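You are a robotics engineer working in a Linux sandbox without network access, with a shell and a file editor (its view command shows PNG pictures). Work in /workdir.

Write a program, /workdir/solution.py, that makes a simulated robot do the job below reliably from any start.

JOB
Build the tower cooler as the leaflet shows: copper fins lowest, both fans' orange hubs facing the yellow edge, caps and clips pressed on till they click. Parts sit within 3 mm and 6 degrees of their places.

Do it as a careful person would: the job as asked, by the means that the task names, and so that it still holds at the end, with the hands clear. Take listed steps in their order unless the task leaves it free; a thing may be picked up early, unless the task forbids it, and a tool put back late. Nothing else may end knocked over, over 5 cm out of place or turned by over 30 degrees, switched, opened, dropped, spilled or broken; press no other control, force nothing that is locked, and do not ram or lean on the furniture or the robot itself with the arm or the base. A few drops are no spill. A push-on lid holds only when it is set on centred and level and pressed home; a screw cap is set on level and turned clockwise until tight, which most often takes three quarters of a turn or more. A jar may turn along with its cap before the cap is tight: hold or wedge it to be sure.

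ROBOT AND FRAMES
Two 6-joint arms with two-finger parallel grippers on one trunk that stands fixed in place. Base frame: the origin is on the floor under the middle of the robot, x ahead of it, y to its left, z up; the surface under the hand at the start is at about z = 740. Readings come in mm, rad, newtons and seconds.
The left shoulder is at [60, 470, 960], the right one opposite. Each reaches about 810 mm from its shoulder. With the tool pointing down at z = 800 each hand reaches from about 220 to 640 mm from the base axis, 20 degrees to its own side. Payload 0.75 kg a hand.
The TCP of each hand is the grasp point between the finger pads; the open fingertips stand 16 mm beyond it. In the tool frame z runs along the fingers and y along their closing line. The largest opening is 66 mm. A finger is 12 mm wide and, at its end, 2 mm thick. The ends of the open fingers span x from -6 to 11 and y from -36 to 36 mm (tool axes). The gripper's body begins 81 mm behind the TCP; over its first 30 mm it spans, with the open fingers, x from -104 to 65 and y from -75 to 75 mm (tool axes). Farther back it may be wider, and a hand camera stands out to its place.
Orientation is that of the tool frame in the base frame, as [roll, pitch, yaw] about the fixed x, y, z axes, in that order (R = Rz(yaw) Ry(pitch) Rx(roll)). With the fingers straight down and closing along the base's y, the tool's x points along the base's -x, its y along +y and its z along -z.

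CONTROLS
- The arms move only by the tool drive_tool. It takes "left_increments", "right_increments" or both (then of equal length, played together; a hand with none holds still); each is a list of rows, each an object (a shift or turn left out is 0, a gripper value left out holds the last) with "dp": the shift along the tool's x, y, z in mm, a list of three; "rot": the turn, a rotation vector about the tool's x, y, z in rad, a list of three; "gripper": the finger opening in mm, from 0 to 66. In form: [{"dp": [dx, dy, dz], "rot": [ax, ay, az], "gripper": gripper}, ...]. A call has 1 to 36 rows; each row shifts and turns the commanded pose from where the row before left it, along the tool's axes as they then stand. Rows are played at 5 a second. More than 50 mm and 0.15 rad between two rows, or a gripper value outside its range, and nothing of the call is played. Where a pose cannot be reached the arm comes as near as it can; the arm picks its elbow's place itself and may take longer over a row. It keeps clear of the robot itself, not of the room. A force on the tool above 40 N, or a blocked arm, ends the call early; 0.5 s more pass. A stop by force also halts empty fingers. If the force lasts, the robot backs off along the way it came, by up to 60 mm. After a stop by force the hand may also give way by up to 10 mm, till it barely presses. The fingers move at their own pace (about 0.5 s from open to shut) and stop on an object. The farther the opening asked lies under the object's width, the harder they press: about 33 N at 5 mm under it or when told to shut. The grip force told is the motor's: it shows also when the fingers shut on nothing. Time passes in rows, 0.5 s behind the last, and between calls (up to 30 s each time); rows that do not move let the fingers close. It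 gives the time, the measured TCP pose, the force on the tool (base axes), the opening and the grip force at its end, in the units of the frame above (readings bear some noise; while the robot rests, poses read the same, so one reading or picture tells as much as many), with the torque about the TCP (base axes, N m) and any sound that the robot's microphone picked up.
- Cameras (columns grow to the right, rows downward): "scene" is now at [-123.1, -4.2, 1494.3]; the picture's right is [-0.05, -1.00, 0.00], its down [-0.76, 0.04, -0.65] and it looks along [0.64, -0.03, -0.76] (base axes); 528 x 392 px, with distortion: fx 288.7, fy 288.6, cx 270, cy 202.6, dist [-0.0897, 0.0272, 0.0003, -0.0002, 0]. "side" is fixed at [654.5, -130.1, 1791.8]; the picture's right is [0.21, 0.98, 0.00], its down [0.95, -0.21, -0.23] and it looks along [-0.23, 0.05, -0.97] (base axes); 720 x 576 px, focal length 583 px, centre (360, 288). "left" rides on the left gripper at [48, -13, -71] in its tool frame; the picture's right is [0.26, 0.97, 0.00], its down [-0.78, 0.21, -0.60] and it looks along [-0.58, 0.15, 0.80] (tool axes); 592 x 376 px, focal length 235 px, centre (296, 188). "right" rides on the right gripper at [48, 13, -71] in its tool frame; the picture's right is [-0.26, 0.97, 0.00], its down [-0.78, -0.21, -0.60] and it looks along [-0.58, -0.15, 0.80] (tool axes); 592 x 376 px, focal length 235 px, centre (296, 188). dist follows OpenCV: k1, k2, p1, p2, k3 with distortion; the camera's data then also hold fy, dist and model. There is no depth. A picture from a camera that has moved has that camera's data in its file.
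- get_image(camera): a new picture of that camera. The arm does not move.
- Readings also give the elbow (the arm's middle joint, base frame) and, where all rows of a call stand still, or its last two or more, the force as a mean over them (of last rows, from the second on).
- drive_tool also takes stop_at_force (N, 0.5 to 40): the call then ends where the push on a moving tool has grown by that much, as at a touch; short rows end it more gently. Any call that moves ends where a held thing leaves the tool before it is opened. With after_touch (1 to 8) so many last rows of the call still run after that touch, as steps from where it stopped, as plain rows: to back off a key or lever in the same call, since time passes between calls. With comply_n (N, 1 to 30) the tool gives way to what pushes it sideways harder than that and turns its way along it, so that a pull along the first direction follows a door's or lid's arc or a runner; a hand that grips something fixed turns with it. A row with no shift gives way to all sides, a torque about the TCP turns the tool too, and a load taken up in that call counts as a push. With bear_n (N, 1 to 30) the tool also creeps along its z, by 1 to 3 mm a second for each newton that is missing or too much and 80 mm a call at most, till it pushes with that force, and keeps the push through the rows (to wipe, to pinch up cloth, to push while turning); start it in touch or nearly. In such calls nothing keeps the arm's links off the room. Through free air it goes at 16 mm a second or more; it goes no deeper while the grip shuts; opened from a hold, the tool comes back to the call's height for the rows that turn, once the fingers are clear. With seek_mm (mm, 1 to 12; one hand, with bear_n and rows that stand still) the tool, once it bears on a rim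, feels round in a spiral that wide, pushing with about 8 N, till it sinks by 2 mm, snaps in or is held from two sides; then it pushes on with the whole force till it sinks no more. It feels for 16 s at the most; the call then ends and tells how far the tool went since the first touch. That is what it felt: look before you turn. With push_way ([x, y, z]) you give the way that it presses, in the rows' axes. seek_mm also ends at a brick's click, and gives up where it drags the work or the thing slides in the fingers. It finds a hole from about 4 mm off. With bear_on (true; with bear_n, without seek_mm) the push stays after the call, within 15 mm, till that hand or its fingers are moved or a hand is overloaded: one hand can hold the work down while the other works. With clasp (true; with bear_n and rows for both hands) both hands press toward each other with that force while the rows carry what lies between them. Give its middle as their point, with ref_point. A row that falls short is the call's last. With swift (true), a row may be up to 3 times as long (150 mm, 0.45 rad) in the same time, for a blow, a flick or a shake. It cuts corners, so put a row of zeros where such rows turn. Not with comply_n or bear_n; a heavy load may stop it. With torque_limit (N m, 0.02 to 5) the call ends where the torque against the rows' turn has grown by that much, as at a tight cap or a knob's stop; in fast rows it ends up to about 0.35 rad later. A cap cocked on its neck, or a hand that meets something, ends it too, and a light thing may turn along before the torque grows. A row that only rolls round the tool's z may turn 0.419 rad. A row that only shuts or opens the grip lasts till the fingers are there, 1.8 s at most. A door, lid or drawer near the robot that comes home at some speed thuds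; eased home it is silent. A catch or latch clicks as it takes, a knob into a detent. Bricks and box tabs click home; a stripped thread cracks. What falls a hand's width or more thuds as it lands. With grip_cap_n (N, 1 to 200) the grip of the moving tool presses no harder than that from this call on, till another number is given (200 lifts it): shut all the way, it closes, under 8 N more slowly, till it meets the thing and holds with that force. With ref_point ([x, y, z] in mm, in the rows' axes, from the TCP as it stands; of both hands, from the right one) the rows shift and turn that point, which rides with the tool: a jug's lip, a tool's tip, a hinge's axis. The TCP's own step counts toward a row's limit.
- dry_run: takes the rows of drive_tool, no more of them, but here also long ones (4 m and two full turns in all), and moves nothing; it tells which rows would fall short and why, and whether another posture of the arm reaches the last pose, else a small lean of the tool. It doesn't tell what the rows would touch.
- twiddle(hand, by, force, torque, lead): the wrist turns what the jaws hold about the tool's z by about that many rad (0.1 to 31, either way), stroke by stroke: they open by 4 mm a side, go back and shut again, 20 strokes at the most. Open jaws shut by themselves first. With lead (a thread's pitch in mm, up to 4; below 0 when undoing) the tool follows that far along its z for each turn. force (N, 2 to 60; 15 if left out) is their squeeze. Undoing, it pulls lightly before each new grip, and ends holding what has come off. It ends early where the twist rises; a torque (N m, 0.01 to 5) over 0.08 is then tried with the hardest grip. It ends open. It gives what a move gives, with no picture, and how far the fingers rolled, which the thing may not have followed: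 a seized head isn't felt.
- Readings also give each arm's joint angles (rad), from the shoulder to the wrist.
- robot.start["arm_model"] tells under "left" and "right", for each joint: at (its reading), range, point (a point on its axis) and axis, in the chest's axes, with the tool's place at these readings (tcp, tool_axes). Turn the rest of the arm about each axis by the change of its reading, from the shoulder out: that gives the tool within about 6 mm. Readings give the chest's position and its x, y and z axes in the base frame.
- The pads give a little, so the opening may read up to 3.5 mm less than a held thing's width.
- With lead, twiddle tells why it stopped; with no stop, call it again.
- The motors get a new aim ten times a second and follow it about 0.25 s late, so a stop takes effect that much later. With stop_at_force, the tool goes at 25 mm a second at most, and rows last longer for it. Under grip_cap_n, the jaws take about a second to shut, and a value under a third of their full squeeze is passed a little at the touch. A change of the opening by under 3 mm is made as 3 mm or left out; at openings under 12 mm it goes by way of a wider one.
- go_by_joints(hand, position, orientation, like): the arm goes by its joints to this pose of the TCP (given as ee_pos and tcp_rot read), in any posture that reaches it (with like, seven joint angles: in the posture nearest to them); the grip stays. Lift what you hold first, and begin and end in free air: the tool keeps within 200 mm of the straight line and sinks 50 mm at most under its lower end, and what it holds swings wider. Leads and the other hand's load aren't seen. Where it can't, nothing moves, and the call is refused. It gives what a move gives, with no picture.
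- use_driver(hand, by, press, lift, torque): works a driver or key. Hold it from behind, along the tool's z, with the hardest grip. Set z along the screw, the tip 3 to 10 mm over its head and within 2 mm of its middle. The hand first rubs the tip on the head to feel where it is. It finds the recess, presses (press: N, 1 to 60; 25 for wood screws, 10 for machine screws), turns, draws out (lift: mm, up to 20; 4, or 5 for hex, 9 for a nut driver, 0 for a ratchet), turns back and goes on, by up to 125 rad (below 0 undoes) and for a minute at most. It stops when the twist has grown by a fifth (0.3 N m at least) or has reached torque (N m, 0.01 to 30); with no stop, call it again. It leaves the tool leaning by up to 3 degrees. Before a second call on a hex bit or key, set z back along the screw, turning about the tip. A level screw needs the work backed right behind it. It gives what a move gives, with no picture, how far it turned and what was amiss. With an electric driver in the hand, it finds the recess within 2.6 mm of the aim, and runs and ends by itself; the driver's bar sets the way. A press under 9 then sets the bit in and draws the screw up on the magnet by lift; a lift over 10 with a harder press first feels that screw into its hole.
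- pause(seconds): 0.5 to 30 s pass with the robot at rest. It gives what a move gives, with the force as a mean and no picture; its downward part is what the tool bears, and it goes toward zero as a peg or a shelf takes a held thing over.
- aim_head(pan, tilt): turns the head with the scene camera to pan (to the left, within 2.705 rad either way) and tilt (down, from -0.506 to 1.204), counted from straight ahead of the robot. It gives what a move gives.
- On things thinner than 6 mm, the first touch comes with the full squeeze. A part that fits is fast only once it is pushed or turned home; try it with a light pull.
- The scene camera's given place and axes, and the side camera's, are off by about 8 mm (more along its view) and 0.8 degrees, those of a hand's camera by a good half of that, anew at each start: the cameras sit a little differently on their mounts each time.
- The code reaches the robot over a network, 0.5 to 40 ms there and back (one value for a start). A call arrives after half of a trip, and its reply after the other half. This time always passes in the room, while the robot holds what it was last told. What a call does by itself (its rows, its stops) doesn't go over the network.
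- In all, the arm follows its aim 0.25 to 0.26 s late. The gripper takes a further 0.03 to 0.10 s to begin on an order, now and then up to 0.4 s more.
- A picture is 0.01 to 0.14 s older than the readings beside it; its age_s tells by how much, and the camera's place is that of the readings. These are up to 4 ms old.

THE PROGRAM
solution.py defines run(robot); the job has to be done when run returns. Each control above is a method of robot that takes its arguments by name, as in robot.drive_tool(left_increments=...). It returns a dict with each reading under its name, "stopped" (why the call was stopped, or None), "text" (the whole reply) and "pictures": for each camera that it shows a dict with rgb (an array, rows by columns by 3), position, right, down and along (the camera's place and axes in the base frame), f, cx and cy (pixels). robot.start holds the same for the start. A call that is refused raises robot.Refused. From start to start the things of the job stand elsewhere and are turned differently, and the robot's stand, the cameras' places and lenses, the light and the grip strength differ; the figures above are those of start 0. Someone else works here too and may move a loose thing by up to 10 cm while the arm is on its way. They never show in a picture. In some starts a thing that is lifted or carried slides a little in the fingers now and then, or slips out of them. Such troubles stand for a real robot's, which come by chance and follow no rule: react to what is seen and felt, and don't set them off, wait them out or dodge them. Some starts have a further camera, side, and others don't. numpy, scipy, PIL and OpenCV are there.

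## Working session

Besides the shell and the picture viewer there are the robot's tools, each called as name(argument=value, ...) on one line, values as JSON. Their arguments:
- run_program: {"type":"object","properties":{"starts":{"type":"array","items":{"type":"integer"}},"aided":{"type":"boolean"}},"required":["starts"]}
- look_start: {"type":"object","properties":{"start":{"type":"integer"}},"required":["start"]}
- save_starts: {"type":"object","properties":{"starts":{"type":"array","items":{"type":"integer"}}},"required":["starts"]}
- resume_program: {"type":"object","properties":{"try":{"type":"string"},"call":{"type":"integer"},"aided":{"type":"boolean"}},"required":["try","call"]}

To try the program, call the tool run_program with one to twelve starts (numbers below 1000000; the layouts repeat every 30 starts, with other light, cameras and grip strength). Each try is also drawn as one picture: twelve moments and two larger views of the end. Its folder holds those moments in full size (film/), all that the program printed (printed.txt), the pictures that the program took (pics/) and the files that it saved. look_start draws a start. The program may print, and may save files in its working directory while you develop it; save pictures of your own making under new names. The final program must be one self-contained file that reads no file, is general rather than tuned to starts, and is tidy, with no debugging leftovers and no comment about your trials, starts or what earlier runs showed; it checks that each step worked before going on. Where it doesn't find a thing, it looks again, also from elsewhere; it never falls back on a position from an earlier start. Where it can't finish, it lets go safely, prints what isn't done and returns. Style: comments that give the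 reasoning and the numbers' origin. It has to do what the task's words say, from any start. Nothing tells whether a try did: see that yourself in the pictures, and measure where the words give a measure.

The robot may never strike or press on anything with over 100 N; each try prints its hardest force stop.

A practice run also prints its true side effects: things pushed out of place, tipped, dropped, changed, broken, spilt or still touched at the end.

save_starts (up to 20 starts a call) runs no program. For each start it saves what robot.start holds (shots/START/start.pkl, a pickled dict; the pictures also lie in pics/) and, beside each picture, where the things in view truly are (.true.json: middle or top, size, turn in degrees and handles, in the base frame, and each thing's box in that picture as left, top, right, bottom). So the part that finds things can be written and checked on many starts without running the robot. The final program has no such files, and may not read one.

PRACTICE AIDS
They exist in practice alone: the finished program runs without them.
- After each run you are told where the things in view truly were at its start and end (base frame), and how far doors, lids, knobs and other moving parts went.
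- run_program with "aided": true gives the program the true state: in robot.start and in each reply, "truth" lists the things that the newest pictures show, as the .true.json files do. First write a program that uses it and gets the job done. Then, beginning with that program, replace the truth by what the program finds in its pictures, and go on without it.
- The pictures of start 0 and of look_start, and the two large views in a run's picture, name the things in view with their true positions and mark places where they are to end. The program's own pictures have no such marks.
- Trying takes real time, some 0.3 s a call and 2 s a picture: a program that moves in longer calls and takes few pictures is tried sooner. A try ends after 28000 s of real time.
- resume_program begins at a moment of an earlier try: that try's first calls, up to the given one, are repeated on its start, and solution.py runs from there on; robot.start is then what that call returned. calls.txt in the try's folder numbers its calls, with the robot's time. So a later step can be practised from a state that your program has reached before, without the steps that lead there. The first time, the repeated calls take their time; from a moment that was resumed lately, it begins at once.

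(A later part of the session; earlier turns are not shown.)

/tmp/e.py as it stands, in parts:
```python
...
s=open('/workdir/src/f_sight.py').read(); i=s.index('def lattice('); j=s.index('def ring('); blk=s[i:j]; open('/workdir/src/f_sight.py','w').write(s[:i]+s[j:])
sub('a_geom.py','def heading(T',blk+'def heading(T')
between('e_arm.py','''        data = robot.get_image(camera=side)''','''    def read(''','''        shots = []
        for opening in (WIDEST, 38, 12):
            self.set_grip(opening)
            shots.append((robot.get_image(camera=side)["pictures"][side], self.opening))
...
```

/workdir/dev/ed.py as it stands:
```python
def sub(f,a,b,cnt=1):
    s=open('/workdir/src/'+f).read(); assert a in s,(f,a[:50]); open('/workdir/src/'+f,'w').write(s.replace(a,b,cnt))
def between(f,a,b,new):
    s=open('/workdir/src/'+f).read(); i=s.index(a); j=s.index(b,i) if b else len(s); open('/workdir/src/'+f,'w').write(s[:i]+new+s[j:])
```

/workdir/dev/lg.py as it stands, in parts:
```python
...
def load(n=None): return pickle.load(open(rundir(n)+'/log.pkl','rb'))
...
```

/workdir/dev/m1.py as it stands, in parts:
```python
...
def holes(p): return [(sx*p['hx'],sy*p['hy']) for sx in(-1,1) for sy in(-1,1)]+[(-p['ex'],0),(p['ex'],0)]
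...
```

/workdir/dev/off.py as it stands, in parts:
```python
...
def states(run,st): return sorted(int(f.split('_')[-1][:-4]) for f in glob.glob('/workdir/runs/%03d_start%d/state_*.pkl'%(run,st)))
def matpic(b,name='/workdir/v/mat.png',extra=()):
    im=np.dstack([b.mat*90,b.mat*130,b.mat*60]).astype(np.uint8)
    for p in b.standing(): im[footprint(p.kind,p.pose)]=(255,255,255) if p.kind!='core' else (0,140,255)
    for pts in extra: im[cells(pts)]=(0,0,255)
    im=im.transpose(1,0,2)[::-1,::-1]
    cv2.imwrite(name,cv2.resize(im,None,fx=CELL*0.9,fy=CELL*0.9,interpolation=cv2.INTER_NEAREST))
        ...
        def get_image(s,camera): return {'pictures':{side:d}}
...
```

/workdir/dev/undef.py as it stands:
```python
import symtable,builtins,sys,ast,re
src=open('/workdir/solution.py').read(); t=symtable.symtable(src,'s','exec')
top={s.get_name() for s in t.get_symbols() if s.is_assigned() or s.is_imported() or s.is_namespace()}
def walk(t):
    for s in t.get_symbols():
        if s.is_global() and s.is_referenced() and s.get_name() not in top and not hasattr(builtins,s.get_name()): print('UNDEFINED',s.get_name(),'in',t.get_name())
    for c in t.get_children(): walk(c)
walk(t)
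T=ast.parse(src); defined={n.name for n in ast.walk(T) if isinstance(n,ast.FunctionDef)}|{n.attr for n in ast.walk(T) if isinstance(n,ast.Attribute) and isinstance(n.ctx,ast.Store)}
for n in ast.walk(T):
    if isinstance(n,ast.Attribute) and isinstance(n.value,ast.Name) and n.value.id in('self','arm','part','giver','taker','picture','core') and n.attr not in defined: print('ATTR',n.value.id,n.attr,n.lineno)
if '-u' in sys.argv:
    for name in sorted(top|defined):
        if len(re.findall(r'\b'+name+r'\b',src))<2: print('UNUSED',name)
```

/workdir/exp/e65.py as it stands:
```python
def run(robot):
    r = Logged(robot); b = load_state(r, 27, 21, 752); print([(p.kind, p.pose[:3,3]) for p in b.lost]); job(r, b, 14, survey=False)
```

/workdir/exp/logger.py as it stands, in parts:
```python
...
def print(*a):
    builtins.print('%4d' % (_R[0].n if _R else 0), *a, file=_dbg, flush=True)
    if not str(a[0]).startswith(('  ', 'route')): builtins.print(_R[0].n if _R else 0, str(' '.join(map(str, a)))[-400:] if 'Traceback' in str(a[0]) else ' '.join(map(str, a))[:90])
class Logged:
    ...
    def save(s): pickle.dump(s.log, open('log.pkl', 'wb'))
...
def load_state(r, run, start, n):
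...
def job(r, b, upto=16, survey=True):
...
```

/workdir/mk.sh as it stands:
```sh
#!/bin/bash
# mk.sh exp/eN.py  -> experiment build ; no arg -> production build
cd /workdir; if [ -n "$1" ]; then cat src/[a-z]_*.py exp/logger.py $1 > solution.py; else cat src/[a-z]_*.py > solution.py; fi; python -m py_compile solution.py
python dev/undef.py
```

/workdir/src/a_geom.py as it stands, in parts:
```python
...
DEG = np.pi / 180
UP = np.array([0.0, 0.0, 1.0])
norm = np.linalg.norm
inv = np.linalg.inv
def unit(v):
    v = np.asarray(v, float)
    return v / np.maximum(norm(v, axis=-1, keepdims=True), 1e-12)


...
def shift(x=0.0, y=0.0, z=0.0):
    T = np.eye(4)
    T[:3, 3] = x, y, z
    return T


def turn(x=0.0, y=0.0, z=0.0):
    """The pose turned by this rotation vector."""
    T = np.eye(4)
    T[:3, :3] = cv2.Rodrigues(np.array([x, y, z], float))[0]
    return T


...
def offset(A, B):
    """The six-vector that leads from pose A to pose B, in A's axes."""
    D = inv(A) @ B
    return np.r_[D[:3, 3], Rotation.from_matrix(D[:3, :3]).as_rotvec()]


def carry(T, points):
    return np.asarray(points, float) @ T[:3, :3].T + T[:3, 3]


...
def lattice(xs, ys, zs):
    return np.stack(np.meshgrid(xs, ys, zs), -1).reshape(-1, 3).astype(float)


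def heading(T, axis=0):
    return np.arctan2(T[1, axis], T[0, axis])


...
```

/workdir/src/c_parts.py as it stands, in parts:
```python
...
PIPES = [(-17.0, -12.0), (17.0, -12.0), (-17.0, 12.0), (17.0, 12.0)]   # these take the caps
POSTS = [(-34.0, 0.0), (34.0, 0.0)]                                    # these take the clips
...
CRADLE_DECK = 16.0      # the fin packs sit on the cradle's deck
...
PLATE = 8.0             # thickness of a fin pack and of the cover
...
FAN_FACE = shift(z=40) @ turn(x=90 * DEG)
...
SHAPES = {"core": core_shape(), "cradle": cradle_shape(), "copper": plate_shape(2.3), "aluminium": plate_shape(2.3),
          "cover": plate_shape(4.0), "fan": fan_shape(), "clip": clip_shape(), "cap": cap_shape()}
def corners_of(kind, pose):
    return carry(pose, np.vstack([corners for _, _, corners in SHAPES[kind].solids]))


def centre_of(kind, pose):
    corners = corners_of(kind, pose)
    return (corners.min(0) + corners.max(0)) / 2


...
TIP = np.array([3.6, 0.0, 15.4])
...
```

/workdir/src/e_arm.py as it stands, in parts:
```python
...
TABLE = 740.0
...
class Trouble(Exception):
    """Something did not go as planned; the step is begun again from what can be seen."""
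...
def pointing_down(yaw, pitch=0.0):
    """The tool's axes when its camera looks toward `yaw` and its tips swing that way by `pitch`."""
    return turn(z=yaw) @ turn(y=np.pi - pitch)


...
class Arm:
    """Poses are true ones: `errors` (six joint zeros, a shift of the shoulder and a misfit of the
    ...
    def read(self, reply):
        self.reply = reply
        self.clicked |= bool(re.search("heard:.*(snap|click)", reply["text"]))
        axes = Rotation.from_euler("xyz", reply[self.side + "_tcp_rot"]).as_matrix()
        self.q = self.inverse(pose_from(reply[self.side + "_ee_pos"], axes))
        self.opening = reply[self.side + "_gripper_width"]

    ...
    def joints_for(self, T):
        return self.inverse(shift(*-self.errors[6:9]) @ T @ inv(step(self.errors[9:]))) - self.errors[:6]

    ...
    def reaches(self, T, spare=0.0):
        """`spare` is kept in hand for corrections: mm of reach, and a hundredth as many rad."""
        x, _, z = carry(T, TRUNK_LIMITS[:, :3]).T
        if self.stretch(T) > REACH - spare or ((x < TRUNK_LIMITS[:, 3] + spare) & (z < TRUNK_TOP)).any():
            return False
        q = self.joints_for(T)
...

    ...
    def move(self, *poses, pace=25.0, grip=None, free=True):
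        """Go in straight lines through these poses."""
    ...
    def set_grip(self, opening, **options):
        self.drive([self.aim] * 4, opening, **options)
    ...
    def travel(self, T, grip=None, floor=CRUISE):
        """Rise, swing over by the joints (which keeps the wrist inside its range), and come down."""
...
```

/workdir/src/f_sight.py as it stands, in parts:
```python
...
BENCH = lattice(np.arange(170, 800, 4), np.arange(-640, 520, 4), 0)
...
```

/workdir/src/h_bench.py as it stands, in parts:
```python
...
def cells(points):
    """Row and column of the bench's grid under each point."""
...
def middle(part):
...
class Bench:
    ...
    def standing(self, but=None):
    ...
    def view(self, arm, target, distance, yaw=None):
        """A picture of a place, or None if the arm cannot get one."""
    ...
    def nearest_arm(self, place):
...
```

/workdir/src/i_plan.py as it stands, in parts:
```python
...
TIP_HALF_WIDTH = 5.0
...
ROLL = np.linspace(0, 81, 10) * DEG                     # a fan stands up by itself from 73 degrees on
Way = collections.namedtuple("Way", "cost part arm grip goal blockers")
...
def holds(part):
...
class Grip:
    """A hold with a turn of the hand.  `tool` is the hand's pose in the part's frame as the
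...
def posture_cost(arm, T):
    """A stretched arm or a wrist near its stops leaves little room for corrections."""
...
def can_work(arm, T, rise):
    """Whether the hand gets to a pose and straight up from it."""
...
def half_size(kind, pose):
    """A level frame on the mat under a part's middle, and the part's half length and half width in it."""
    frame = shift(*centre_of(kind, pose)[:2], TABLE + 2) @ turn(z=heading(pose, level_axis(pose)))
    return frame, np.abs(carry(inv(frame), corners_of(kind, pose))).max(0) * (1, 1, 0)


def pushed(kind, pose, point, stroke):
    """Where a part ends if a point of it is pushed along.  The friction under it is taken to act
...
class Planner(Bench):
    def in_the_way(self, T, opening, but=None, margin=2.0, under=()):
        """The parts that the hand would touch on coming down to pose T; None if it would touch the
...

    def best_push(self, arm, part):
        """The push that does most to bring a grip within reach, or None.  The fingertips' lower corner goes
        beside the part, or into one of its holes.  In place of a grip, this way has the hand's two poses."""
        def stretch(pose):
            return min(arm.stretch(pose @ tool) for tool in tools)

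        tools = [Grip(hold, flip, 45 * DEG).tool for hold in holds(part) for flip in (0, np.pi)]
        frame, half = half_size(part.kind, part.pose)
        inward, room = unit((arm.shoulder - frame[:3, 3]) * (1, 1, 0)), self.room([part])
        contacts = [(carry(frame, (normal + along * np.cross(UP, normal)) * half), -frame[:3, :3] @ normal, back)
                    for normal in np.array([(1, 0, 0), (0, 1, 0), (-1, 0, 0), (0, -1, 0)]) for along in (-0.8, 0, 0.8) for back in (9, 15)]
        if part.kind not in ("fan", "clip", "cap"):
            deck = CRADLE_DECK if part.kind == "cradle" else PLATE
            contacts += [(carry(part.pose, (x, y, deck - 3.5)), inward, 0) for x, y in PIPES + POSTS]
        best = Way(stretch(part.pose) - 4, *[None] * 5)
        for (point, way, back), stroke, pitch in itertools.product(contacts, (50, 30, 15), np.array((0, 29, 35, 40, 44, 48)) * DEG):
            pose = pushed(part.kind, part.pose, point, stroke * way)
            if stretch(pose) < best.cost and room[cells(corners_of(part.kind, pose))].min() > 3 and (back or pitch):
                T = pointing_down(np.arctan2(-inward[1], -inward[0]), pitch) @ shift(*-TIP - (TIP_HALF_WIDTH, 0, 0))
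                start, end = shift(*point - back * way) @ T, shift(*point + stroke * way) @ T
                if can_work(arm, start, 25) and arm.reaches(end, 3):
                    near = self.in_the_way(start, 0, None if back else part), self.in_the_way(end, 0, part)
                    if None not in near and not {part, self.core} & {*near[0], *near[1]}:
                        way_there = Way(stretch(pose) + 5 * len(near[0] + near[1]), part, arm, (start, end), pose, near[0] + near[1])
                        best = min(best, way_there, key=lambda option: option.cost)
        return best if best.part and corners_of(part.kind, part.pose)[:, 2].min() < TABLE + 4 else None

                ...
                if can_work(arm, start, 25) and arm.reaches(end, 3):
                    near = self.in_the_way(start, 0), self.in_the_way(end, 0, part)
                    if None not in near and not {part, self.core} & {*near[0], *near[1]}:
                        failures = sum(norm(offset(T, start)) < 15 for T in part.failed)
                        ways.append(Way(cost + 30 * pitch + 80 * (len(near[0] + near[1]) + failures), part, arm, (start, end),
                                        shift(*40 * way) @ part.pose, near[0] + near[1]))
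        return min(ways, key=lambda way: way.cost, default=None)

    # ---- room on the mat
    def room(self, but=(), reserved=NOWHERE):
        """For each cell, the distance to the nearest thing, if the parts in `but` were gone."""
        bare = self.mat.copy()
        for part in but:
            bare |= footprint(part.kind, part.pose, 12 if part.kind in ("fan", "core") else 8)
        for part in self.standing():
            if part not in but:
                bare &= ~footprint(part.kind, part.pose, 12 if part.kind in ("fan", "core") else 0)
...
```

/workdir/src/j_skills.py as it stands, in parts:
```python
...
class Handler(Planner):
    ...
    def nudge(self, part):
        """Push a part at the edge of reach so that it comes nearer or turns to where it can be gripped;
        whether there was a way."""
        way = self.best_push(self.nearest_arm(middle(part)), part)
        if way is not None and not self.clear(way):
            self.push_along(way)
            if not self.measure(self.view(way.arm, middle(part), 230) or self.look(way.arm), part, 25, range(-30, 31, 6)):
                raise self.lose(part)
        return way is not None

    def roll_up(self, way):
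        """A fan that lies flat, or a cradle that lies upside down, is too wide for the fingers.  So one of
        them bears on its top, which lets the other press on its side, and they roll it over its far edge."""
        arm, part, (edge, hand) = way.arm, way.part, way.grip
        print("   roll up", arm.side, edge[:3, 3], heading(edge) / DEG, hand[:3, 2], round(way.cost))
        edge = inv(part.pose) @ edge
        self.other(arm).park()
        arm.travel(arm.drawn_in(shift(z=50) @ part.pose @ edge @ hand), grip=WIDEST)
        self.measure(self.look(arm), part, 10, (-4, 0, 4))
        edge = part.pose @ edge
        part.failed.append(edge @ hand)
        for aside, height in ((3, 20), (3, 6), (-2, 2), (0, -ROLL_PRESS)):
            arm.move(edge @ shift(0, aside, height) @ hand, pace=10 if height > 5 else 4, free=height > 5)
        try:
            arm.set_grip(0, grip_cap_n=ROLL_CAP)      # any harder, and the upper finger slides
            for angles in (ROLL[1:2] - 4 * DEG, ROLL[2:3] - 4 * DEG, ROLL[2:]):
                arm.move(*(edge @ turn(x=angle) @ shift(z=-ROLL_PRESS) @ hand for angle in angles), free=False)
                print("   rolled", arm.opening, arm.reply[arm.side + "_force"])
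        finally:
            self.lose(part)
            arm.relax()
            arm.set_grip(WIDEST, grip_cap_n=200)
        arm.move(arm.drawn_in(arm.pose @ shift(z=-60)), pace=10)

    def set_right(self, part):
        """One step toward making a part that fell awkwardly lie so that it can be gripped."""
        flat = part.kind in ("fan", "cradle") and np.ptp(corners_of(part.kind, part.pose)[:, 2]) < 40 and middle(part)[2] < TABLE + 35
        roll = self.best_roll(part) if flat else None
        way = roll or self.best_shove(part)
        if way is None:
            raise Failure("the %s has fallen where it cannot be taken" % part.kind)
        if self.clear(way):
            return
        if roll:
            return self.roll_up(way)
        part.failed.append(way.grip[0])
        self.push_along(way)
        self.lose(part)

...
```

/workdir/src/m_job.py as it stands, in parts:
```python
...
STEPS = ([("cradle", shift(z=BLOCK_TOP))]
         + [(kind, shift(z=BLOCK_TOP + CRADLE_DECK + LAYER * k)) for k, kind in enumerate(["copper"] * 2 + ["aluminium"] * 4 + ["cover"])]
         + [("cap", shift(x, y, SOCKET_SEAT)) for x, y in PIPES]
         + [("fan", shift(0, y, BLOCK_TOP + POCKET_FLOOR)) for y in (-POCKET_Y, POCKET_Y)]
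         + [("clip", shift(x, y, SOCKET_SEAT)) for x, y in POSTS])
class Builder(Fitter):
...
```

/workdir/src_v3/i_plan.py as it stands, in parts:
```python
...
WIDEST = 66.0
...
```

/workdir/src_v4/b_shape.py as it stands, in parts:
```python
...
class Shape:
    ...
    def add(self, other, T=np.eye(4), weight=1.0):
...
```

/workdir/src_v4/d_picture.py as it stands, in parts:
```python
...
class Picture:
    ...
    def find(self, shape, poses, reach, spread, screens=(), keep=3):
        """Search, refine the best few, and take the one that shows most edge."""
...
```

```bash
cd /workdir; python - <<'E'
exec(open('/workdir/dev/ed.py').read())
between('i_plan.py','    def best_push(self, arm, part):','    # ---- room on the mat','''    def best_push(self, arm, part, cost_at, height=2.0):
        """The push, this high above the mat, that lowers cost_at(the part's pose) most; or None.  The fingertips' lower
        corner goes beside the part, or into one of its holes.  In place of a grip, this way has the hand's two poses."""
        frame, half = half_size(part.kind, part.pose)
        inward, room = unit((arm.shoulder - frame[:3, 3]) * (1, 1, 0)), self.room([part])
        contacts = [(carry(frame, (normal + along * np.cross(UP, normal)) * half + height * UP), -frame[:3, :3] @ normal, (9, 15))
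                    for normal in np.array([(1, 0, 0), (0, 1, 0), (-1, 0, 0), (0, -1, 0)]) for along in (-0.8, 0, 0.8)]
        if part.kind not in ("fan", "clip", "cap") and not part.awkward:
            deck = CRADLE_DECK if part.kind == "cradle" else PLATE
            contacts += [(carry(part.pose, (x, y, deck - 3.5)), inward, (0,)) for x, y in PIPES + POSTS]
        best = Way(cost_at(part.pose) - 4, *[None] * 5)
        for (point, way, backs), stroke in itertools.product(contacts, (70, 50, 30, 15)):
            pose = pushed(part.kind, part.pose, point, stroke * way)
            cost = cost_at(pose) if room[cells(corners_of(part.kind, pose))].min() > 3 else np.inf
            for back, pitch in itertools.product(backs, np.array((0, 29, 35, 40, 44, 48)) * DEG):
                T = pointing_down(np.arctan2(-inward[1], -inward[0]), pitch) @ shift(*-TIP - (TIP_HALF_WIDTH, 0, 0))
                start, end = shift(*point - back * way) @ T, shift(*point + stroke * way) @ T
                if cost < best.cost and (back or pitch) and can_work(arm, start, 25) and arm.reaches(end, 3):
                    near = self.in_the_way(start, 0, None if back else part), self.in_the_way(end, 0, part)
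                    if None not in near and not {part, self.core} & {*near[0], *near[1]}:
                        way_there = Way(cost + 5 * len(near[0] + near[1]), part, arm, (start, end), pose, near[0] + near[1])
                        best = min(best, way_there, key=lambda option: option.cost)
        return best if best.part and corners_of(part.kind, part.pose)[:, 2].min() < TABLE + 4 else None

    def push_into_reach(self, part):
        """The push that does most to bring a grip within reach, or None."""
        arm, tools = self.nearest_arm(middle(part)), [Grip(hold, flip, 45 * DEG).tool for hold in holds(part) for flip in (0, np.pi)]
        return self.best_push(arm, part, lambda pose: min(arm.stretch(pose @ tool) for tool in tools))

    def best_roll(self, part, pose, room):
        """The best way to roll a part that lies flat at this pose up onto an edge, or None.  In place of
        a grip, it has the frame of that edge and the hand's pose in it."""
        (frame, half), top = half_size(part.kind, pose), corners_of(part.kind, pose)[:, 2].max()
        thickness, ways = 25 if part.kind == "fan" else 22, []
        for quarter, flip, pitch, arm in itertools.product(range(4), (0, np.pi), (0, 12, 24, 35, -15), self.arms):
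            width, length = np.roll(half[:2], quarter)
            edge = shift(z=top - thickness - TABLE) @ frame @ turn(z=quarter * np.pi / 2) @ shift(y=-length)
            # One fingertip goes 11 mm down the side, and the other as far across the top as it can.
            hand = (shift(0, 2 * length, thickness - 11) @ turn(x=-10 * DEG) @ shift(0, -31.5, TIP_HALF_WIDTH * abs(np.sin(pitch * DEG)))
                    @ pointing_down(flip, pitch * DEG) @ shift(*-TIP))
            poses = [edge @ turn(x=angle) @ hand for angle in ROLL]
            if (can_work(arm, poses[0], 35) and all(arm.reaches(T, 10) for T in poses)
                    and np.abs(np.diff([arm.joints_for(T) for T in poses], axis=0)).max() < 0.6):
                near = [self.in_the_way(T, WIDEST, part) for T in poses]
                landing = room[cells(carry(edge, lattice(np.linspace(-width, width, 5), (-10, -20, -32), 0)))].min()
                if None not in near and self.core not in sum(near, []) and landing > 0:
                    near, failures = list(set(sum(near, []))), sum(norm(offset(T, poses[0])) < 15 for T in part.failed)
                    cost = abs(pitch) + length + max(posture_cost(arm, T) for T in poses) + 80 * len(near) + 25 * failures
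                    ways.append(Way(cost, part, arm, (edge, hand), None, near))
        return min(ways, key=lambda way: way.cost, default=None)

    def push_to_roll(self, part):
        """The push that does most to bring a part that lies flat to where it can be rolled, or None.
        That takes some room, and a place within 480 mm of a shoulder."""
        room, stretch = self.room([part]), np.min([norm((BENCH - arm.shoulder)[:, :2], axis=1) for arm in self.arms], axis=0)
        drawbacks = np.maximum(stretch - 480, 0) + np.maximum(330 - BENCH[:, 0], 0) + 3 * np.maximum(85 - room.ravel(), 0)

        def cost_at(pose):
            roll = self.best_roll(part, pose, room)
            return roll.cost if roll else 300 + (drawbacks + norm((BENCH - centre_of(part.kind, pose))[:, :2], axis=1) / 2).min()

        return min(filter(None, (self.best_push(arm, part, cost_at, 15) for arm in self.arms)), key=lambda way: way.cost, default=None)

    def best_shove(self, part):
        """The best push that knocks a part over the right way or off what it leans on, or None.
        Its grip is as with best_push."""
        points, room, ways = carry(part.pose, SHAPES[part.kind].edges[:, :3]), self.room([part]), []
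        top = points[points[:, 2] > points[:, 2].max() - 6]
        face = part.pose[:3, {"fan": 1, "clip": 0}.get(part.kind, 2)]
        for angle in np.arange(0, 360, 30) * DEG:
            way = np.array([np.cos(angle), np.sin(angle), 0])
            point = top.mean(0) + ((top - top.mean(0)) @ way).min() * way
            point[2] = top[:, 2].max() - 6
            # A cradle has to fall onto its underside.
            falls = -face @ way if part.kind == "cradle" and face[2] > -0.5 else abs(face @ way)
            there = middle(part) + 60 * way
            cost = -200 * falls - 2 * min(room[cells(there)], 70) + min(norm((there - arm.shoulder)[:2]) for arm in self.arms) / 3
            for arm, pitch in itertools.product(self.arms, np.array((0, 20, 35, 45)) * DEG):
                T = pointing_down(np.arctan2(*(point - arm.shoulder)[1::-1]), pitch) @ shift(*-TIP)
                start, end = shift(*point - 16 * way) @ T, shift(*point + 40 * way) @ T
                if can_work(arm, start, 25) and arm.reaches(end, 3):
                    near = self.in_the_way(start, 0), self.in_the_way(end, 0, part)
                    if None not in near and not {part, self.core} & {*near[0], *near[1]}:
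                        failures = sum(norm(offset(T, start)) < 15 for T in part.failed)
                        ways.append(Way(cost + 30 * pitch + 80 * (len(near[0] + near[1]) + failures), part, arm, (start, end),
                                        shift(*40 * way) @ part.pose, near[0] + near[1]))
        return min(ways, key=lambda way: way.cost, default=None)

''')
sub('i_plan.py','frame = shift(*centre_of(kind, pose)[:2], TABLE + 2) @','frame = shift(*centre_of(kind, pose)[:2], TABLE) @')
sub('j_skills.py','way = self.best_push(self.nearest_arm(middle(part)), part)','way = self.push_into_reach(part)')
sub('j_skills.py','''        roll = self.best_roll(part) if flat else None
        way = roll or self.best_shove(part)
''','''        roll = flat and self.best_roll(part, part.pose, self.room([part]))
        way = roll or (flat and self.push_to_roll(part)) or self.best_shove(part)
''')
sub('j_skills.py','''            for angles in (ROLL[1:2] - 4 * DEG, ROLL[2:3] - 4 * DEG, ROLL[2:]):''','''            for angles in (ROLL[1:2], ROLL[2:3], ROLL[3:]):''')
E
grep -n "half_size" src/*.py | cut -c1-160; grep -n "def between" -A8 dev/ed.py; cat src/g_world.py | cut -c1-200
```

```text
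src/i_plan.py:97:def half_size(kind, pose):
src/i_plan.py:106:    frame, half = half_size(kind, pose)
src/i_plan.py:191:        frame, half = half_size(part.kind, part.pose)
src/i_plan.py:220:        (frame, half), top = half_size(part.kind, pose), corners_of(part.kind, pose)[:, 2].max()
3:def between(f,a,b,new):
4-    s=open('/workdir/src/'+f).read(); i=s.index(a); j=s.index(b,i) if b else len(s); open('/workdir/src/'+f,'w').write(s[:i]+new+s[j:])
# ======================================================================================
# The bench: where the parts lie.  The same sightings teach the arms' errors, because a part
# that lies still has to appear in one place, level, from every posture of both arms.
# ======================================================================================
COUNTS = {"core": 1, "cradle": 1, "cover": 1, "copper": 2, "aluminium": 4, "fan": 2, "clip": 2, "cap": 4}
ERROR_SPREAD = np.array([0.012, 0.012, 0.012, 0.035, 0.03, 0.07, 6, 3, 4, 1, 1, 1, 0.005, 0.005, 0.005])
READING_SPREAD = np.array([0.4, 0.4, 0.4, 0.004, 0.004, 0.004])     # what these errors leave unexplained
HALF_TURN = turn(z=np.pi)


class Sighting:
    def __init__(self, picture, kind, fit, screens=()):
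        self.arm, self.q, self.kind, self.share = picture.arm, picture.q, kind, fit.share
        self.seen = inv(picture.camera) @ fit.pose
        self.hub = hub_vote(picture, fit.pose, screens) if kind == "fan" else 0.0
        self.misfit = 0.0       # against the other sightings of the part: the sum of six squared deviations
        # Blur makes a part look a little larger or smaller, so its distance is less sure than the fit says.
        along = np.r_[carry(inv(fit.pose), picture.eye), 0, 0, 0] * 0.012
        self.variance = inv(fit.info + np.diag([1e-4] * 3 + [1.0] * 3)) + np.outer(along, along)

    @property
    def pose(self):
        return self.arm.pose_at(self.q) @ self.arm.mount @ self.seen

    def turn_like(self, pose):
        """All but the core look the same after half a turn, and a cap after any."""
        if self.kind == "cap":
            self.seen = self.seen @ turn(z=heading(pose) - heading(self.pose))
        elif self.kind != "core" and self.pose[:3, 0] @ pose[:3, 0] < 0:
            flip = np.array([-1, -1, 1, -1, -1, 1])
            self.seen, self.hub, self.variance = self.seen @ HALF_TURN, -self.hub, self.variance * np.outer(flip, flip)

    def linearise(self, pose):
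        """The miss against this pose, and its change with each of the arm's errors."""
        frames = [shift(*self.arm.errors[6:9]) @ T for T in self.arm.chain(self.q + self.arm.errors[:6])]
        here = frames[-1] @ step(self.arm.errors[9:]) @ self.arm.mount @ self.seen
        axes = np.array([T[:3, k] for T, k in zip(frames, JOINT_AXES)] + list(frames[-1][:3, :3].T))
        pivots = np.array([T[:3, 3] for T in frames[:6] + frames[-1:] * 3])
        turns = np.c_[np.cross(axes, here[:3, 3] - pivots), axes]
        shifts = np.c_[np.vstack([np.eye(3), axes[6:]]), np.zeros((6, 3))]
        twists = np.vstack([turns[:6], shifts, turns[6:]])
        return offset(pose, here), (twists.reshape(-1, 3) @ pose[:3, :3]).reshape(-1, 6).T


class Stay:
    """A part's time in one place, with the sightings of it there."""

    def __init__(self, kind, pose, sightings=()):
        self.kind, self.pose, self.sightings = kind, pose, list(sightings)
        self.rest = shift(z=TABLE + 3) if kind == "cap" else RESTS[kind][0]     # a pose with its height and tilt
        self.flat = kind not in ("cap", "clip")     # whether those are sure, as it lies on the mat or on its pegs
        self.failed = []                            # the hand's poses, in its frame, that did not take it

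    def lay(self, pose, flat, rest=None):
        self.pose, self.rest, self.flat, self.failed = pose, pose if rest is None else rest, flat, []

    def resting(self):
        """The pose, put back to the known height and tilt; one picture tells those too poorly."""
        pose = self.pose @ turn(*np.cross(self.rest[2, :3], self.pose[2, :3]))
        return shift(z=self.rest[2, 3] - pose[2, 3]) @ pose

    @property
    def evidence(self):
        return sum(s.share - 0.55 for s in self.sightings)

    @property
    def hub(self):
        return sum(s.hub for s in self.sightings)

    @property
    def doubtful(self):
        """It takes two or three sightings to be sure of a part, and a sight of a fan's face."""
        return self.evidence < 0.6 or (self.kind == "fan" and abs(self.hub) < 0.3 and not self.awkward)

    @property
    def awkward(self):
        """Whether it lies so that no grip suits it."""
        return self.kind != "cap" and (lean(self.pose) > 120 * DEG if self.kind == "clip" else lean(self.pose) > 40 * DEG)

    def settle(self):
        """Round the pose off to the way that the part must be lying."""
        if self.hub < 0:
            self.pose = self.pose @ HALF_TURN
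        above = self.pose[2, 3] - TABLE
        if self.kind == "cap" and above < 12.5:       # on the mat, or on something 8 mm thick
            self.pose = level(self.pose, TABLE + 8 * (above > 3.8))
        elif self.kind != "cap" and not self.flat:
            if self.kind == "fan":      # it is the same on each of its edges
                self.pose = max((self.pose @ FAN_FACE @ turn(z=k * np.pi / 2) @ inv(FAN_FACE) for k in range(4)), key=lambda pose: pose[2, 2])
            rests = [on_mat(self.kind, tilt_of(self.pose))] + [lie.rest for lie in lies_of(self.kind) if self.kind != "clip"]
            rests = [rest for rest in rests if (np.abs(self.pose[2] - rest[2]) < (0.05, 0.04, 0.12, 3.5)).all()]
            self.lay(self.pose, bool(rests), *rests[:1])
            self.pose = self.resting()

    def rest_error(self):
        """How far the pose is from lying as expected, in deviations, and the derivative."""
        up = self.pose[2, :3]
        tilt = 0.003 if self.flat or self.kind == "cap" else 0.07 if self.kind == "clip" else 0.3
        spread = np.array([tilt, tilt, tilt, 1.0 if self.flat else 10.0])
        J = np.zeros((4, 6))
        J[:3, 3:], J[3, :3] = np.cross(np.eye(3), up), up
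        return (self.pose[2] - self.rest[2]) / spread, J / spread[:, None]


def adjust(arms, stays, rounds=4):
    """Least squares over the stays' poses and the errors of both arms or none; outliers fade out."""
    size = 15 * len(arms) + 6 * len(stays)
    for _ in range(rounds):
        H, g = np.zeros((size, size)), np.zeros(size)
        for k, arm in enumerate(arms):
            own = np.arange(15 * k, 15 * k + 15)
            H[own, own] += ERROR_SPREAD ** -2
            g[own] += arm.errors / ERROR_SPREAD ** 2
        for k, stay in enumerate(stays):
            own = 15 * len(arms) + np.arange(6 * k, 6 * k + 6)
            miss, J = stay.rest_error()
            H[np.ix_(own, own)] += J.T @ J + 1e-6 * np.eye(6)
            g[own] += J.T @ miss
            for s in stay.sightings:
                s.turn_like(stay.pose)
                miss, J = s.linearise(stay.pose)
                W = inv(s.variance + J[:, 9:] * READING_SPREAD ** 2 @ J[:, 9:].T)
                s.misfit = miss @ W @ miss
                W /= 1 + s.misfit / 10
                J, both = (np.c_[J, -np.eye(6)], np.r_[15 * arms.index(s.arm) + np.arange(15), own]) if arms else (-np.eye(6), own)
                H[np.ix_(both, both)] += J.T @ W @ J
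                g[both] += J.T @ W @ miss
        change = -np.linalg.solve(H, g)
        for k, arm in enumerate(arms):
            arm.errors = arm.errors + change[15 * k:15 * k + 15]
        for stay, d in zip(stays, change[15 * len(arms):].reshape(-1, 6)):
            stay.pose = stay.pose @ step(d)


def grouped(sightings, gate):
    """Sightings of one kind that agree within gate(kind) become one stay."""
    stays = []
    for s in sorted(sightings, key=lambda s: -s.share):
        pose = s.pose
        if s.kind != "clip":        # along the line of sight to the height at which it should be
            eye, height = (s.arm.pose_at(s.q) @ s.arm.mount)[:3, 3], Stay(s.kind, pose).rest[2, 3]
            pose = shift(*eye + (pose[:3, 3] - eye) * (height - eye[2]) / (pose[2, 3] - eye[2])) @ turn(z=heading(pose))
        period = 2 * np.pi if s.kind in ("core", "clip") else np.pi
        near = [(norm(stay.pose[:2, 3] - pose[:2, 3]), k) for k, stay in enumerate(stays) if stay.kind == s.kind
                and (s.kind == "cap" or abs(wrap(heading(stay.pose, 1) - heading(pose, 1), period)) < 0.35)]
        if near and min(near)[0] < gate(s.kind):
            stays[min(near)[1]].sightings.append(s)
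        else:
            stays.append(Stay(s.kind, pose, [s]))
    return stays


def reconciled(arms, sightings):
    """Before the arms are known, only the parts that exist once can be matched between pictures."""
    sure = [s for s in sightings if s.kind not in ("fan", "cap", "clip")]
    adjust(arms, grouped(sure, lambda kind: 90 if COUNTS[kind] == 1 else 0), 6)
    adjust(arms, grouped(sure, lambda kind: 25))
    stays = grouped(sightings, lambda kind: 11 if kind == "cap" else 15)
    adjust(arms, stays)
    return stays
```

```bash
cd /workdir; cat > exp/stress.py <<'E'
def run(robot):
    r = Logged(robot); b = Builder(r)
    rng = np.random.default_rng(int(abs(robot.start['left_ee_pos'][0]) * 1000) + SEED)
    steps = {12 + int(rng.integers(2)), 14 + int(rng.integers(2)), 8 + int(rng.integers(4)), 1 + int(rng.integers(7))}
    if rng.random() < 0.6: steps.add(0)
    real = Arm.drive
    def drive(s, aims, grip=None, delay=0, **o):
        if s.load is not None and len(b.built) in steps and len(aims) > 9 and s.load.kind == STEPS[len(b.built)][0] and grip is None:
            steps.discard(len(b.built)); k = max(1, int(len(aims) * rng.uniform(0.1, 0.65)))
            real(s, aims[:k]); load = s.load; s.load = None
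            print('DROP', load.kind, (s.pose @ s.grasp)[:3, 3].round())
            real(s, [s.aim] * 4, min(66, s.opening + 14)); s.load = load
            raise Trouble('the %s was let fall' % load.kind)
        return real(s, aims, grip, delay, **o)
    Arm.drive = drive
    job(r, b)
SEED = 0
E
./mk.sh exp/e65.py
```

```text
(no output)
```

resume_program(try="runs/027_start21", call=752, aided=true)

```text
start 21: the program ran to its end; ended at 1472 s after 198 calls; force stops 0; side effects: none; picture: runs/035_start21/film.png
truly, at the start (base frame, mm): cooler core middle [512.0, 26.0, 796.0], turned -74.0 degrees; fan cradle middle [462.0, -128.0, 751.0], turned 4.0 degrees; copper fin pack middle [508.0, 200.0, 759.0], turned -103.0 degrees; copper fin pack middle [605.0, 289.0, 759.0], turned -103.0 degrees; aluminium fin pack middle [459.0, 322.0, 759.0], turned -103.0 degrees; aluminium fin pack middle [581.0, 184.0, 759.0], turned -103.0 degrees; aluminium fin pack middle [435.0, 217.0, 759.0], turned -103.0 degrees; aluminium fin pack middle [532.0, 306.0, 759.0], turned -103.0 degrees; top cover middle [595.0, -173.0, 744.0], turned -8.0 degrees; cooler fan middle [603.0, -257.0, 780.0], turned 41.0 degrees; cooler fan middle [701.0, -300.0, 780.0], turned -156.0 degrees; pipe cap middle [409.0, -49.0, 746.0], turned -126.0 degrees; pipe cap middle [313.0, -107.0, 746.0], turned -12.0 degrees; pipe cap middle [631.0, -120.0, 746.0], turned 91.0 degrees; pipe cap middle [534.0, -276.0, 746.0], turned -143.0 degrees; fan clip middle [597.0, -387.0, 746.0], turned -165.0 degrees
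truly, at the end (base frame, mm): cooler core middle [339.0, -3.0, 796.0], turned -7.0 degrees; fan cradle middle [339.0, -3.0, 779.0], turned -7.0 degrees; copper fin pack middle [339.0, -3.0, 788.0], turned -7.0 degrees; copper fin pack middle [339.0, -3.0, 797.0], turned -7.0 degrees; aluminium fin pack middle [339.0, -3.0, 814.0], turned -8.0 degrees; aluminium fin pack middle [339.0, -3.0, 830.0], turned -7.0 degrees; aluminium fin pack middle [339.0, -3.0, 805.0], turned -7.0 degrees; aluminium fin pack middle [339.0, -3.0, 822.0], turned -7.0 degrees; top cover middle [338.0, -3.0, 839.0], turned -7.0 degrees; cooler fan middle [334.0, -39.0, 817.0], turned -7.0 degrees; cooler fan middle [588.0, -243.0, 752.0], turned -116.0 degrees; pipe cap middle [320.0, -13.0, 850.0], turned -167.0 degrees; pipe cap middle [323.0, 11.0, 850.0], turned 12.0 degrees; pipe cap middle [357.0, 7.0, 850.0], turned 119.0 degrees; pipe cap middle [354.0, -17.0, 850.0], turned -103.0 degrees; fan clip middle [597.0, -387.0, 746.0], turned -165.0 degrees
752 [('fan', array([ 619.73, -298.47,  887.77]))]
943 FAIL a fan has fallen and cannot be set right
950 built 13 cpu 65
```

```bash
cd /workdir; cut -c1-200 runs/035_start21/debug.txt | head -60; cat > /tmp/t3.py <<'E'
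import sys; sys.path.insert(0,'/workdir/dev')
from off import *
print(states(35,21))
b=load_state(None,35,21,states(35,21)[-1])
matpic(b)
for p in b.standing(): print(p.kind,p.pose[:3,3])
E
python /tmp/t3.py
```

```text
 752 [('fan', array([ 619.73, -298.47,  887.77]))]
 752   STEP 13 fan
 759    examine fan [ 549.85 -258.18  743.1 ] 92 [(0.79, 2), (0.84, 4), (0.89, 31)] 1.41
 763    examine fan [ 722.45 -605.63  788.76] 22 [(0.69, 0)] 0.0
 769    examine fan [ 545.82 -259.03  750.41] 90 [(0.86, 2), (0.91, 1), (0.91, 0)] 1.37
 769    push along fan [-19.36  -0.    35.     0.     0.     0.  ]
 781    examine fan [ 562.51 -231.99  751.43] 90 [(0.81, 13), (0.86, 16), (0.89, 1)] 1.39
 781    push along fan [-48.71  -0.    23.3   -0.    31.92   0.  ]
 793    examine fan [ 575.81 -266.19  749.95] 89 [(0.86, 3), (0.88, 1), (0.93, 1)] 1.38
 793    push along fan [ 16.09   0.   -36.62   0.     0.     0.  ]
 805    examine fan [ 575.98 -235.89  750.37] 89 [(0.86, 0), (0.88, 0), (0.94, 3)] 1.37
 805    push along fan [-0. -0. 15.  0.  0. -0.]
 817    examine fan [ 581.54 -249.22  749.92] 89 [(0.87, 0), (0.88, 0), (0.94, 2)] 1.37
 817    push along fan [ 15.68   0.   -36.8    0.     0.    -0.  ]
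 829    examine fan [ 582.19 -218.54  750.36] 89 [(0.87, 1), (0.87, 0), (0.93, 2)] 1.37
 829    push along fan [  4.06  -0.    33.58  -0.   -31.92  -0.  ]
 841    examine fan [ 588.2  -262.66  750.32] 90 [(0.86, 0), (0.86, 1), (0.92, 0)] 1.37
 841    push along fan [ 4.17  0.   -5.09  0.    8.31  0.  ]
 853    examine fan [ 586.06 -253.28  750.26] 90 [(0.86, 1), (0.88, 1), (0.93, 1)] 1.37
 853    push along fan [-26.23  -0.    30.2    0.    -0.    -0.  ]
 865    examine fan [ 623.74 -276.69  749.93] 90 [(0.86, 1), (0.86, 1), (0.94, 1)] 1.35
 865    push along fan [ 50.65  -0.   -21.23  -0.   -47.41  -0.  ]
 877    examine fan [ 561.41 -270.2   750.32] 89 [(0.8, 0), (0.86, 2), (0.9, 2)] 1.39
 877    push along fan [39.45 -0.    6.59  0.    0.   -0.  ]
 889    examine fan [ 580.06 -239.49  750.2 ] 89 [(0.86, 0), (0.89, 1), (0.91, 2)] 1.38
 889    push along fan [-15.79  -0.     5.94   0.     8.31   0.  ]
 901    examine fan [ 579.02 -250.67  749.88] 89 [(0.87, 1), (0.91, 1), (0.91, 3)] 1.38
 901    push along fan [37.74 -0.   13.26  0.   -0.   -0.  ]
 913    examine fan [ 596.   -221.99  750.38] 90 [(0.86, 1), (0.91, 2), (0.89, 3)] 1.36
 913    push along fan [ 38.43   0.   -21.36   0.   -31.92  -0.  ]
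 925    examine fan [ 579.46 -264.95  750.36] 89 [(0.79, 21), (0.88, 26), (0.88, 3)] 1.39
 925    push along fan [17.84 -0.   35.8   0.   -0.   -0.  ]
 937    examine fan [ 615.14 -265.08  750.01] 89 [(0.84, 5), (0.85, 5), (0.91, 5)] 1.37
 937    push along fan [30.  0.  0.  0. -0. -0.]
 943 FAIL a fan has fallen and cannot be set right
 950 built 13 cpu 65
[752, 943]
clip [ 604.51 -391.52  747.7 ]
clip [ 331.03 -221.74  747.7 ]
core [339.91  -8.8  741.22]
```

View /workdir/v/mat.png

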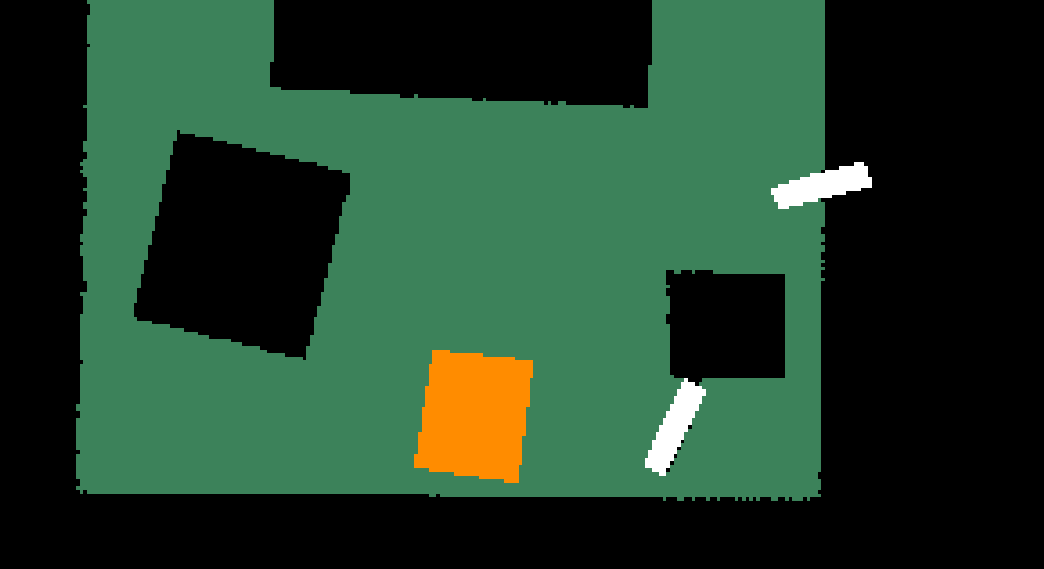

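View /workdir/runs/035_start21/film.png

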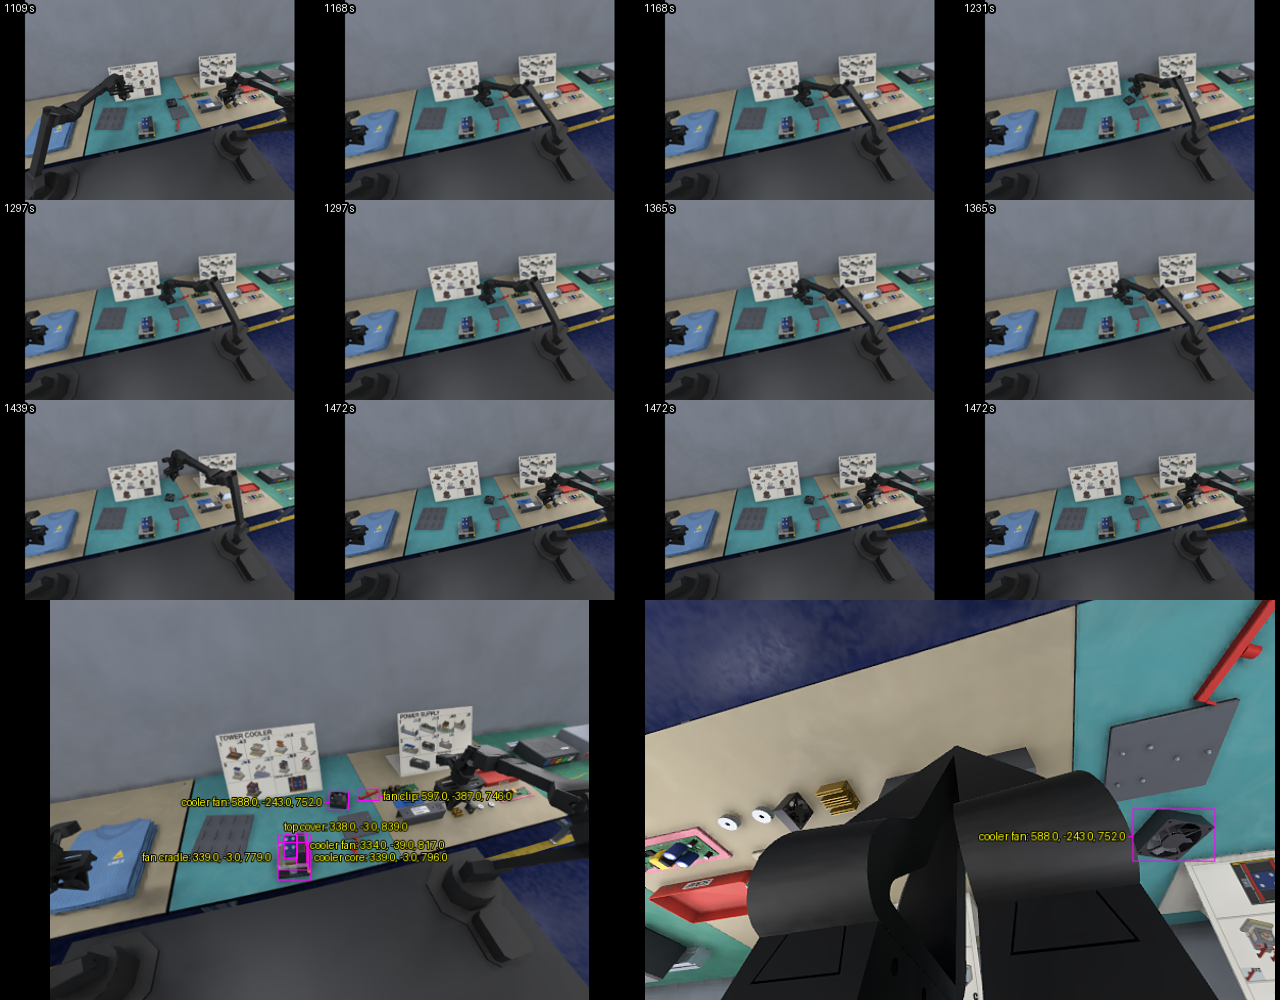

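```bash
cd /workdir; cat > exp/e66.py <<'E'
def run(robot):
    r = Logged(robot); b = load_state(r, 27, 21, 752); a = b.arms[1]
    def fan():
        r.get_image(camera='right'); return [(t['centre'], t['yaw']) for t in r.truth if t['name']=='cooler fan' and t['centre'][2]<800][0]
    pose = shift(548,-252,752.5) @ turn(y=0) @ inv(FAN_FACE)
    def refit(pose):
        c = carry(pose, FAN_FACE[:3,3]); pic = b.view(a, c, 230)
        f = pic.find(SHAPES['fan'], [shift(*c[:2], 752.5) @ turn(z=k*DEG) @ inv(FAN_FACE) for k in range(-45,45,6)], 50, np.diag(np.array([10,1.5,10,.004,.1,.004])**-2.), [])
        return f.pose
    try:
      for w, depth, press, cap in ((63, 20, 12, 14), (52, 20, 12, 14), (42, 20, 12, 14), (52, 20, 6, 14), (52, 20, 12, 8), (52, 20, 12, 25), (35, 20, 8, 14)):
        name = '%d %d %d %d' % (w, depth, press, cap); sgn = 1
        pose = refit(pose); C = pose @ FAN_FACE; c = C[:3,3]; yaw = heading(pose)
        E = shift(*c*(1,1,0) + TABLE*UP) @ turn(z=yaw) @ shift(y=-40*sgn)
        al = np.arcsin(depth/w)
        def tool(th, press=0, up=0, back=0):
            return shift(z=up) @ E @ shift(y=sgn*back) @ turn(x=sgn*th*DEG) @ shift(z=-press) @ shift(0, 80*sgn, 25-depth) @ turn(x=-al*sgn) @ shift(y=-w/2*sgn) @ pointing_down(0, 0*DEG) @ shift(*-TIP)
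        back = 3 + depth*np.tan(al)
        a.travel(tool(0, up=35, back=back), grip=w+3); a.move(tool(0, up=10, back=back-3)); a.move(tool(0, up=2, back=0), pace=4, free=False); a.move(tool(0, press), pace=4, free=False)
        a.set_grip(0, grip_cap_n=cap)
        out = [(round(a.opening), fan()[0][2])]
        done = []
        for lo, hi in ((0, 9), (9, 18), (18, 40), (40, 62)):
            poses = [tool(th, press) for th in np.linspace(lo, hi, 4)[1:]]
            try: a.move(*poses, pace=25, free=False)
            except Trouble as t: print(t)
            f = fan(); out.append((round(a.opening), round(f[0][2] - TABLE - 40*np.sin(hi*DEG) - 12.5*np.cos(hi*DEG)))); done += poses
            if hi > 10 and f[0][2] < 754: break
        print(name, out)
        if f[0][2] > 754: a.move(*done[::-1][1:], tool(0, 0), pace=25, free=False)
        a.set_grip(min(66, w+8), grip_cap_n=200); a.move(shift(z=40) @ a.pose, pace=10)
        if fan()[0][2] > 770: break
    except Exception: print(traceback.format_exc())
    r.save()
E
./mk.sh exp/e66.py
```

```text
(no output)
```

resume_program(try="runs/027_start21", call=752, aided=true)

```text
start 21: the program ran to its end; ended at 1288 s after 108 calls; force stops 0; side effects: none; picture: runs/036_start21/film.png
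truly, at the start (base frame, mm): cooler core middle [512.0, 26.0, 796.0], turned -74.0 degrees; fan cradle middle [462.0, -128.0, 751.0], turned 4.0 degrees; copper fin pack middle [508.0, 200.0, 759.0], turned -103.0 degrees; copper fin pack middle [605.0, 289.0, 759.0], turned -103.0 degrees; aluminium fin pack middle [459.0, 322.0, 759.0], turned -103.0 degrees; aluminium fin pack middle [581.0, 184.0, 759.0], turned -103.0 degrees; aluminium fin pack middle [435.0, 217.0, 759.0], turned -103.0 degrees; aluminium fin pack middle [532.0, 306.0, 759.0], turned -103.0 degrees; top cover middle [595.0, -173.0, 744.0], turned -8.0 degrees; cooler fan middle [603.0, -257.0, 780.0], turned 41.0 degrees; cooler fan middle [701.0, -300.0, 780.0], turned -156.0 degrees; pipe cap middle [409.0, -49.0, 746.0], turned -126.0 degrees; pipe cap middle [313.0, -107.0, 746.0], turned -12.0 degrees; pipe cap middle [631.0, -120.0, 746.0], turned 91.0 degrees; pipe cap middle [534.0, -276.0, 746.0], turned -143.0 degrees; fan clip middle [597.0, -387.0, 746.0], turned -165.0 degrees
truly, at the end (base frame, mm): cooler core middle [339.0, -3.0, 796.0], turned -7.0 degrees; fan cradle middle [339.0, -3.0, 779.0], turned -7.0 degrees; copper fin pack middle [339.0, -3.0, 788.0], turned -7.0 degrees; copper fin pack middle [339.0, -3.0, 797.0], turned -7.0 degrees; aluminium fin pack middle [339.0, -3.0, 814.0], turned -8.0 degrees; aluminium fin pack middle [339.0, -3.0, 830.0], turned -7.0 degrees; aluminium fin pack middle [339.0, -3.0, 805.0], turned -7.0 degrees; aluminium fin pack middle [339.0, -3.0, 822.0], turned -7.0 degrees; top cover middle [338.0, -3.0, 839.0], turned -7.0 degrees; cooler fan middle [334.0, -39.0, 817.0], turned -7.0 degrees; cooler fan middle [567.0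, -358.0, 752.0], turned -73.0 degrees; pipe cap middle [320.0, -13.0, 850.0], turned -167.0 degrees; pipe cap middle [323.0, 11.0, 850.0], turned 12.0 degrees; pipe cap middle [357.0, 7.0, 850.0], turned 119.0 degrees; pipe cap middle [354.0, -17.0, 850.0], turned -103.0 degrees; fan clip middle [626.0, -425.0, 746.0], turned 174.0 degrees
767 63 20 12 14 [(64, 752.0), (59, -5), (46, -8), (8, -23)]
782 52 20 12 14 [(54, 752.0), (44, -7), (16, -12)]
797 42 20 12 14 [(40, 752.0), (26, -7), (5, -12)]
812 52 20 6 14 [(54, 752.0), (33, -7), (0, -12)]
827 52 20 12 8 [(55, 752.0), (52, -7), (38, -11)]
842 52 20 12 25 [(45, 752.0), (11, -7), (0, -12)]
857 35 20 8 14 [(37, 752.0), (21, -7), (0, -12)]
```

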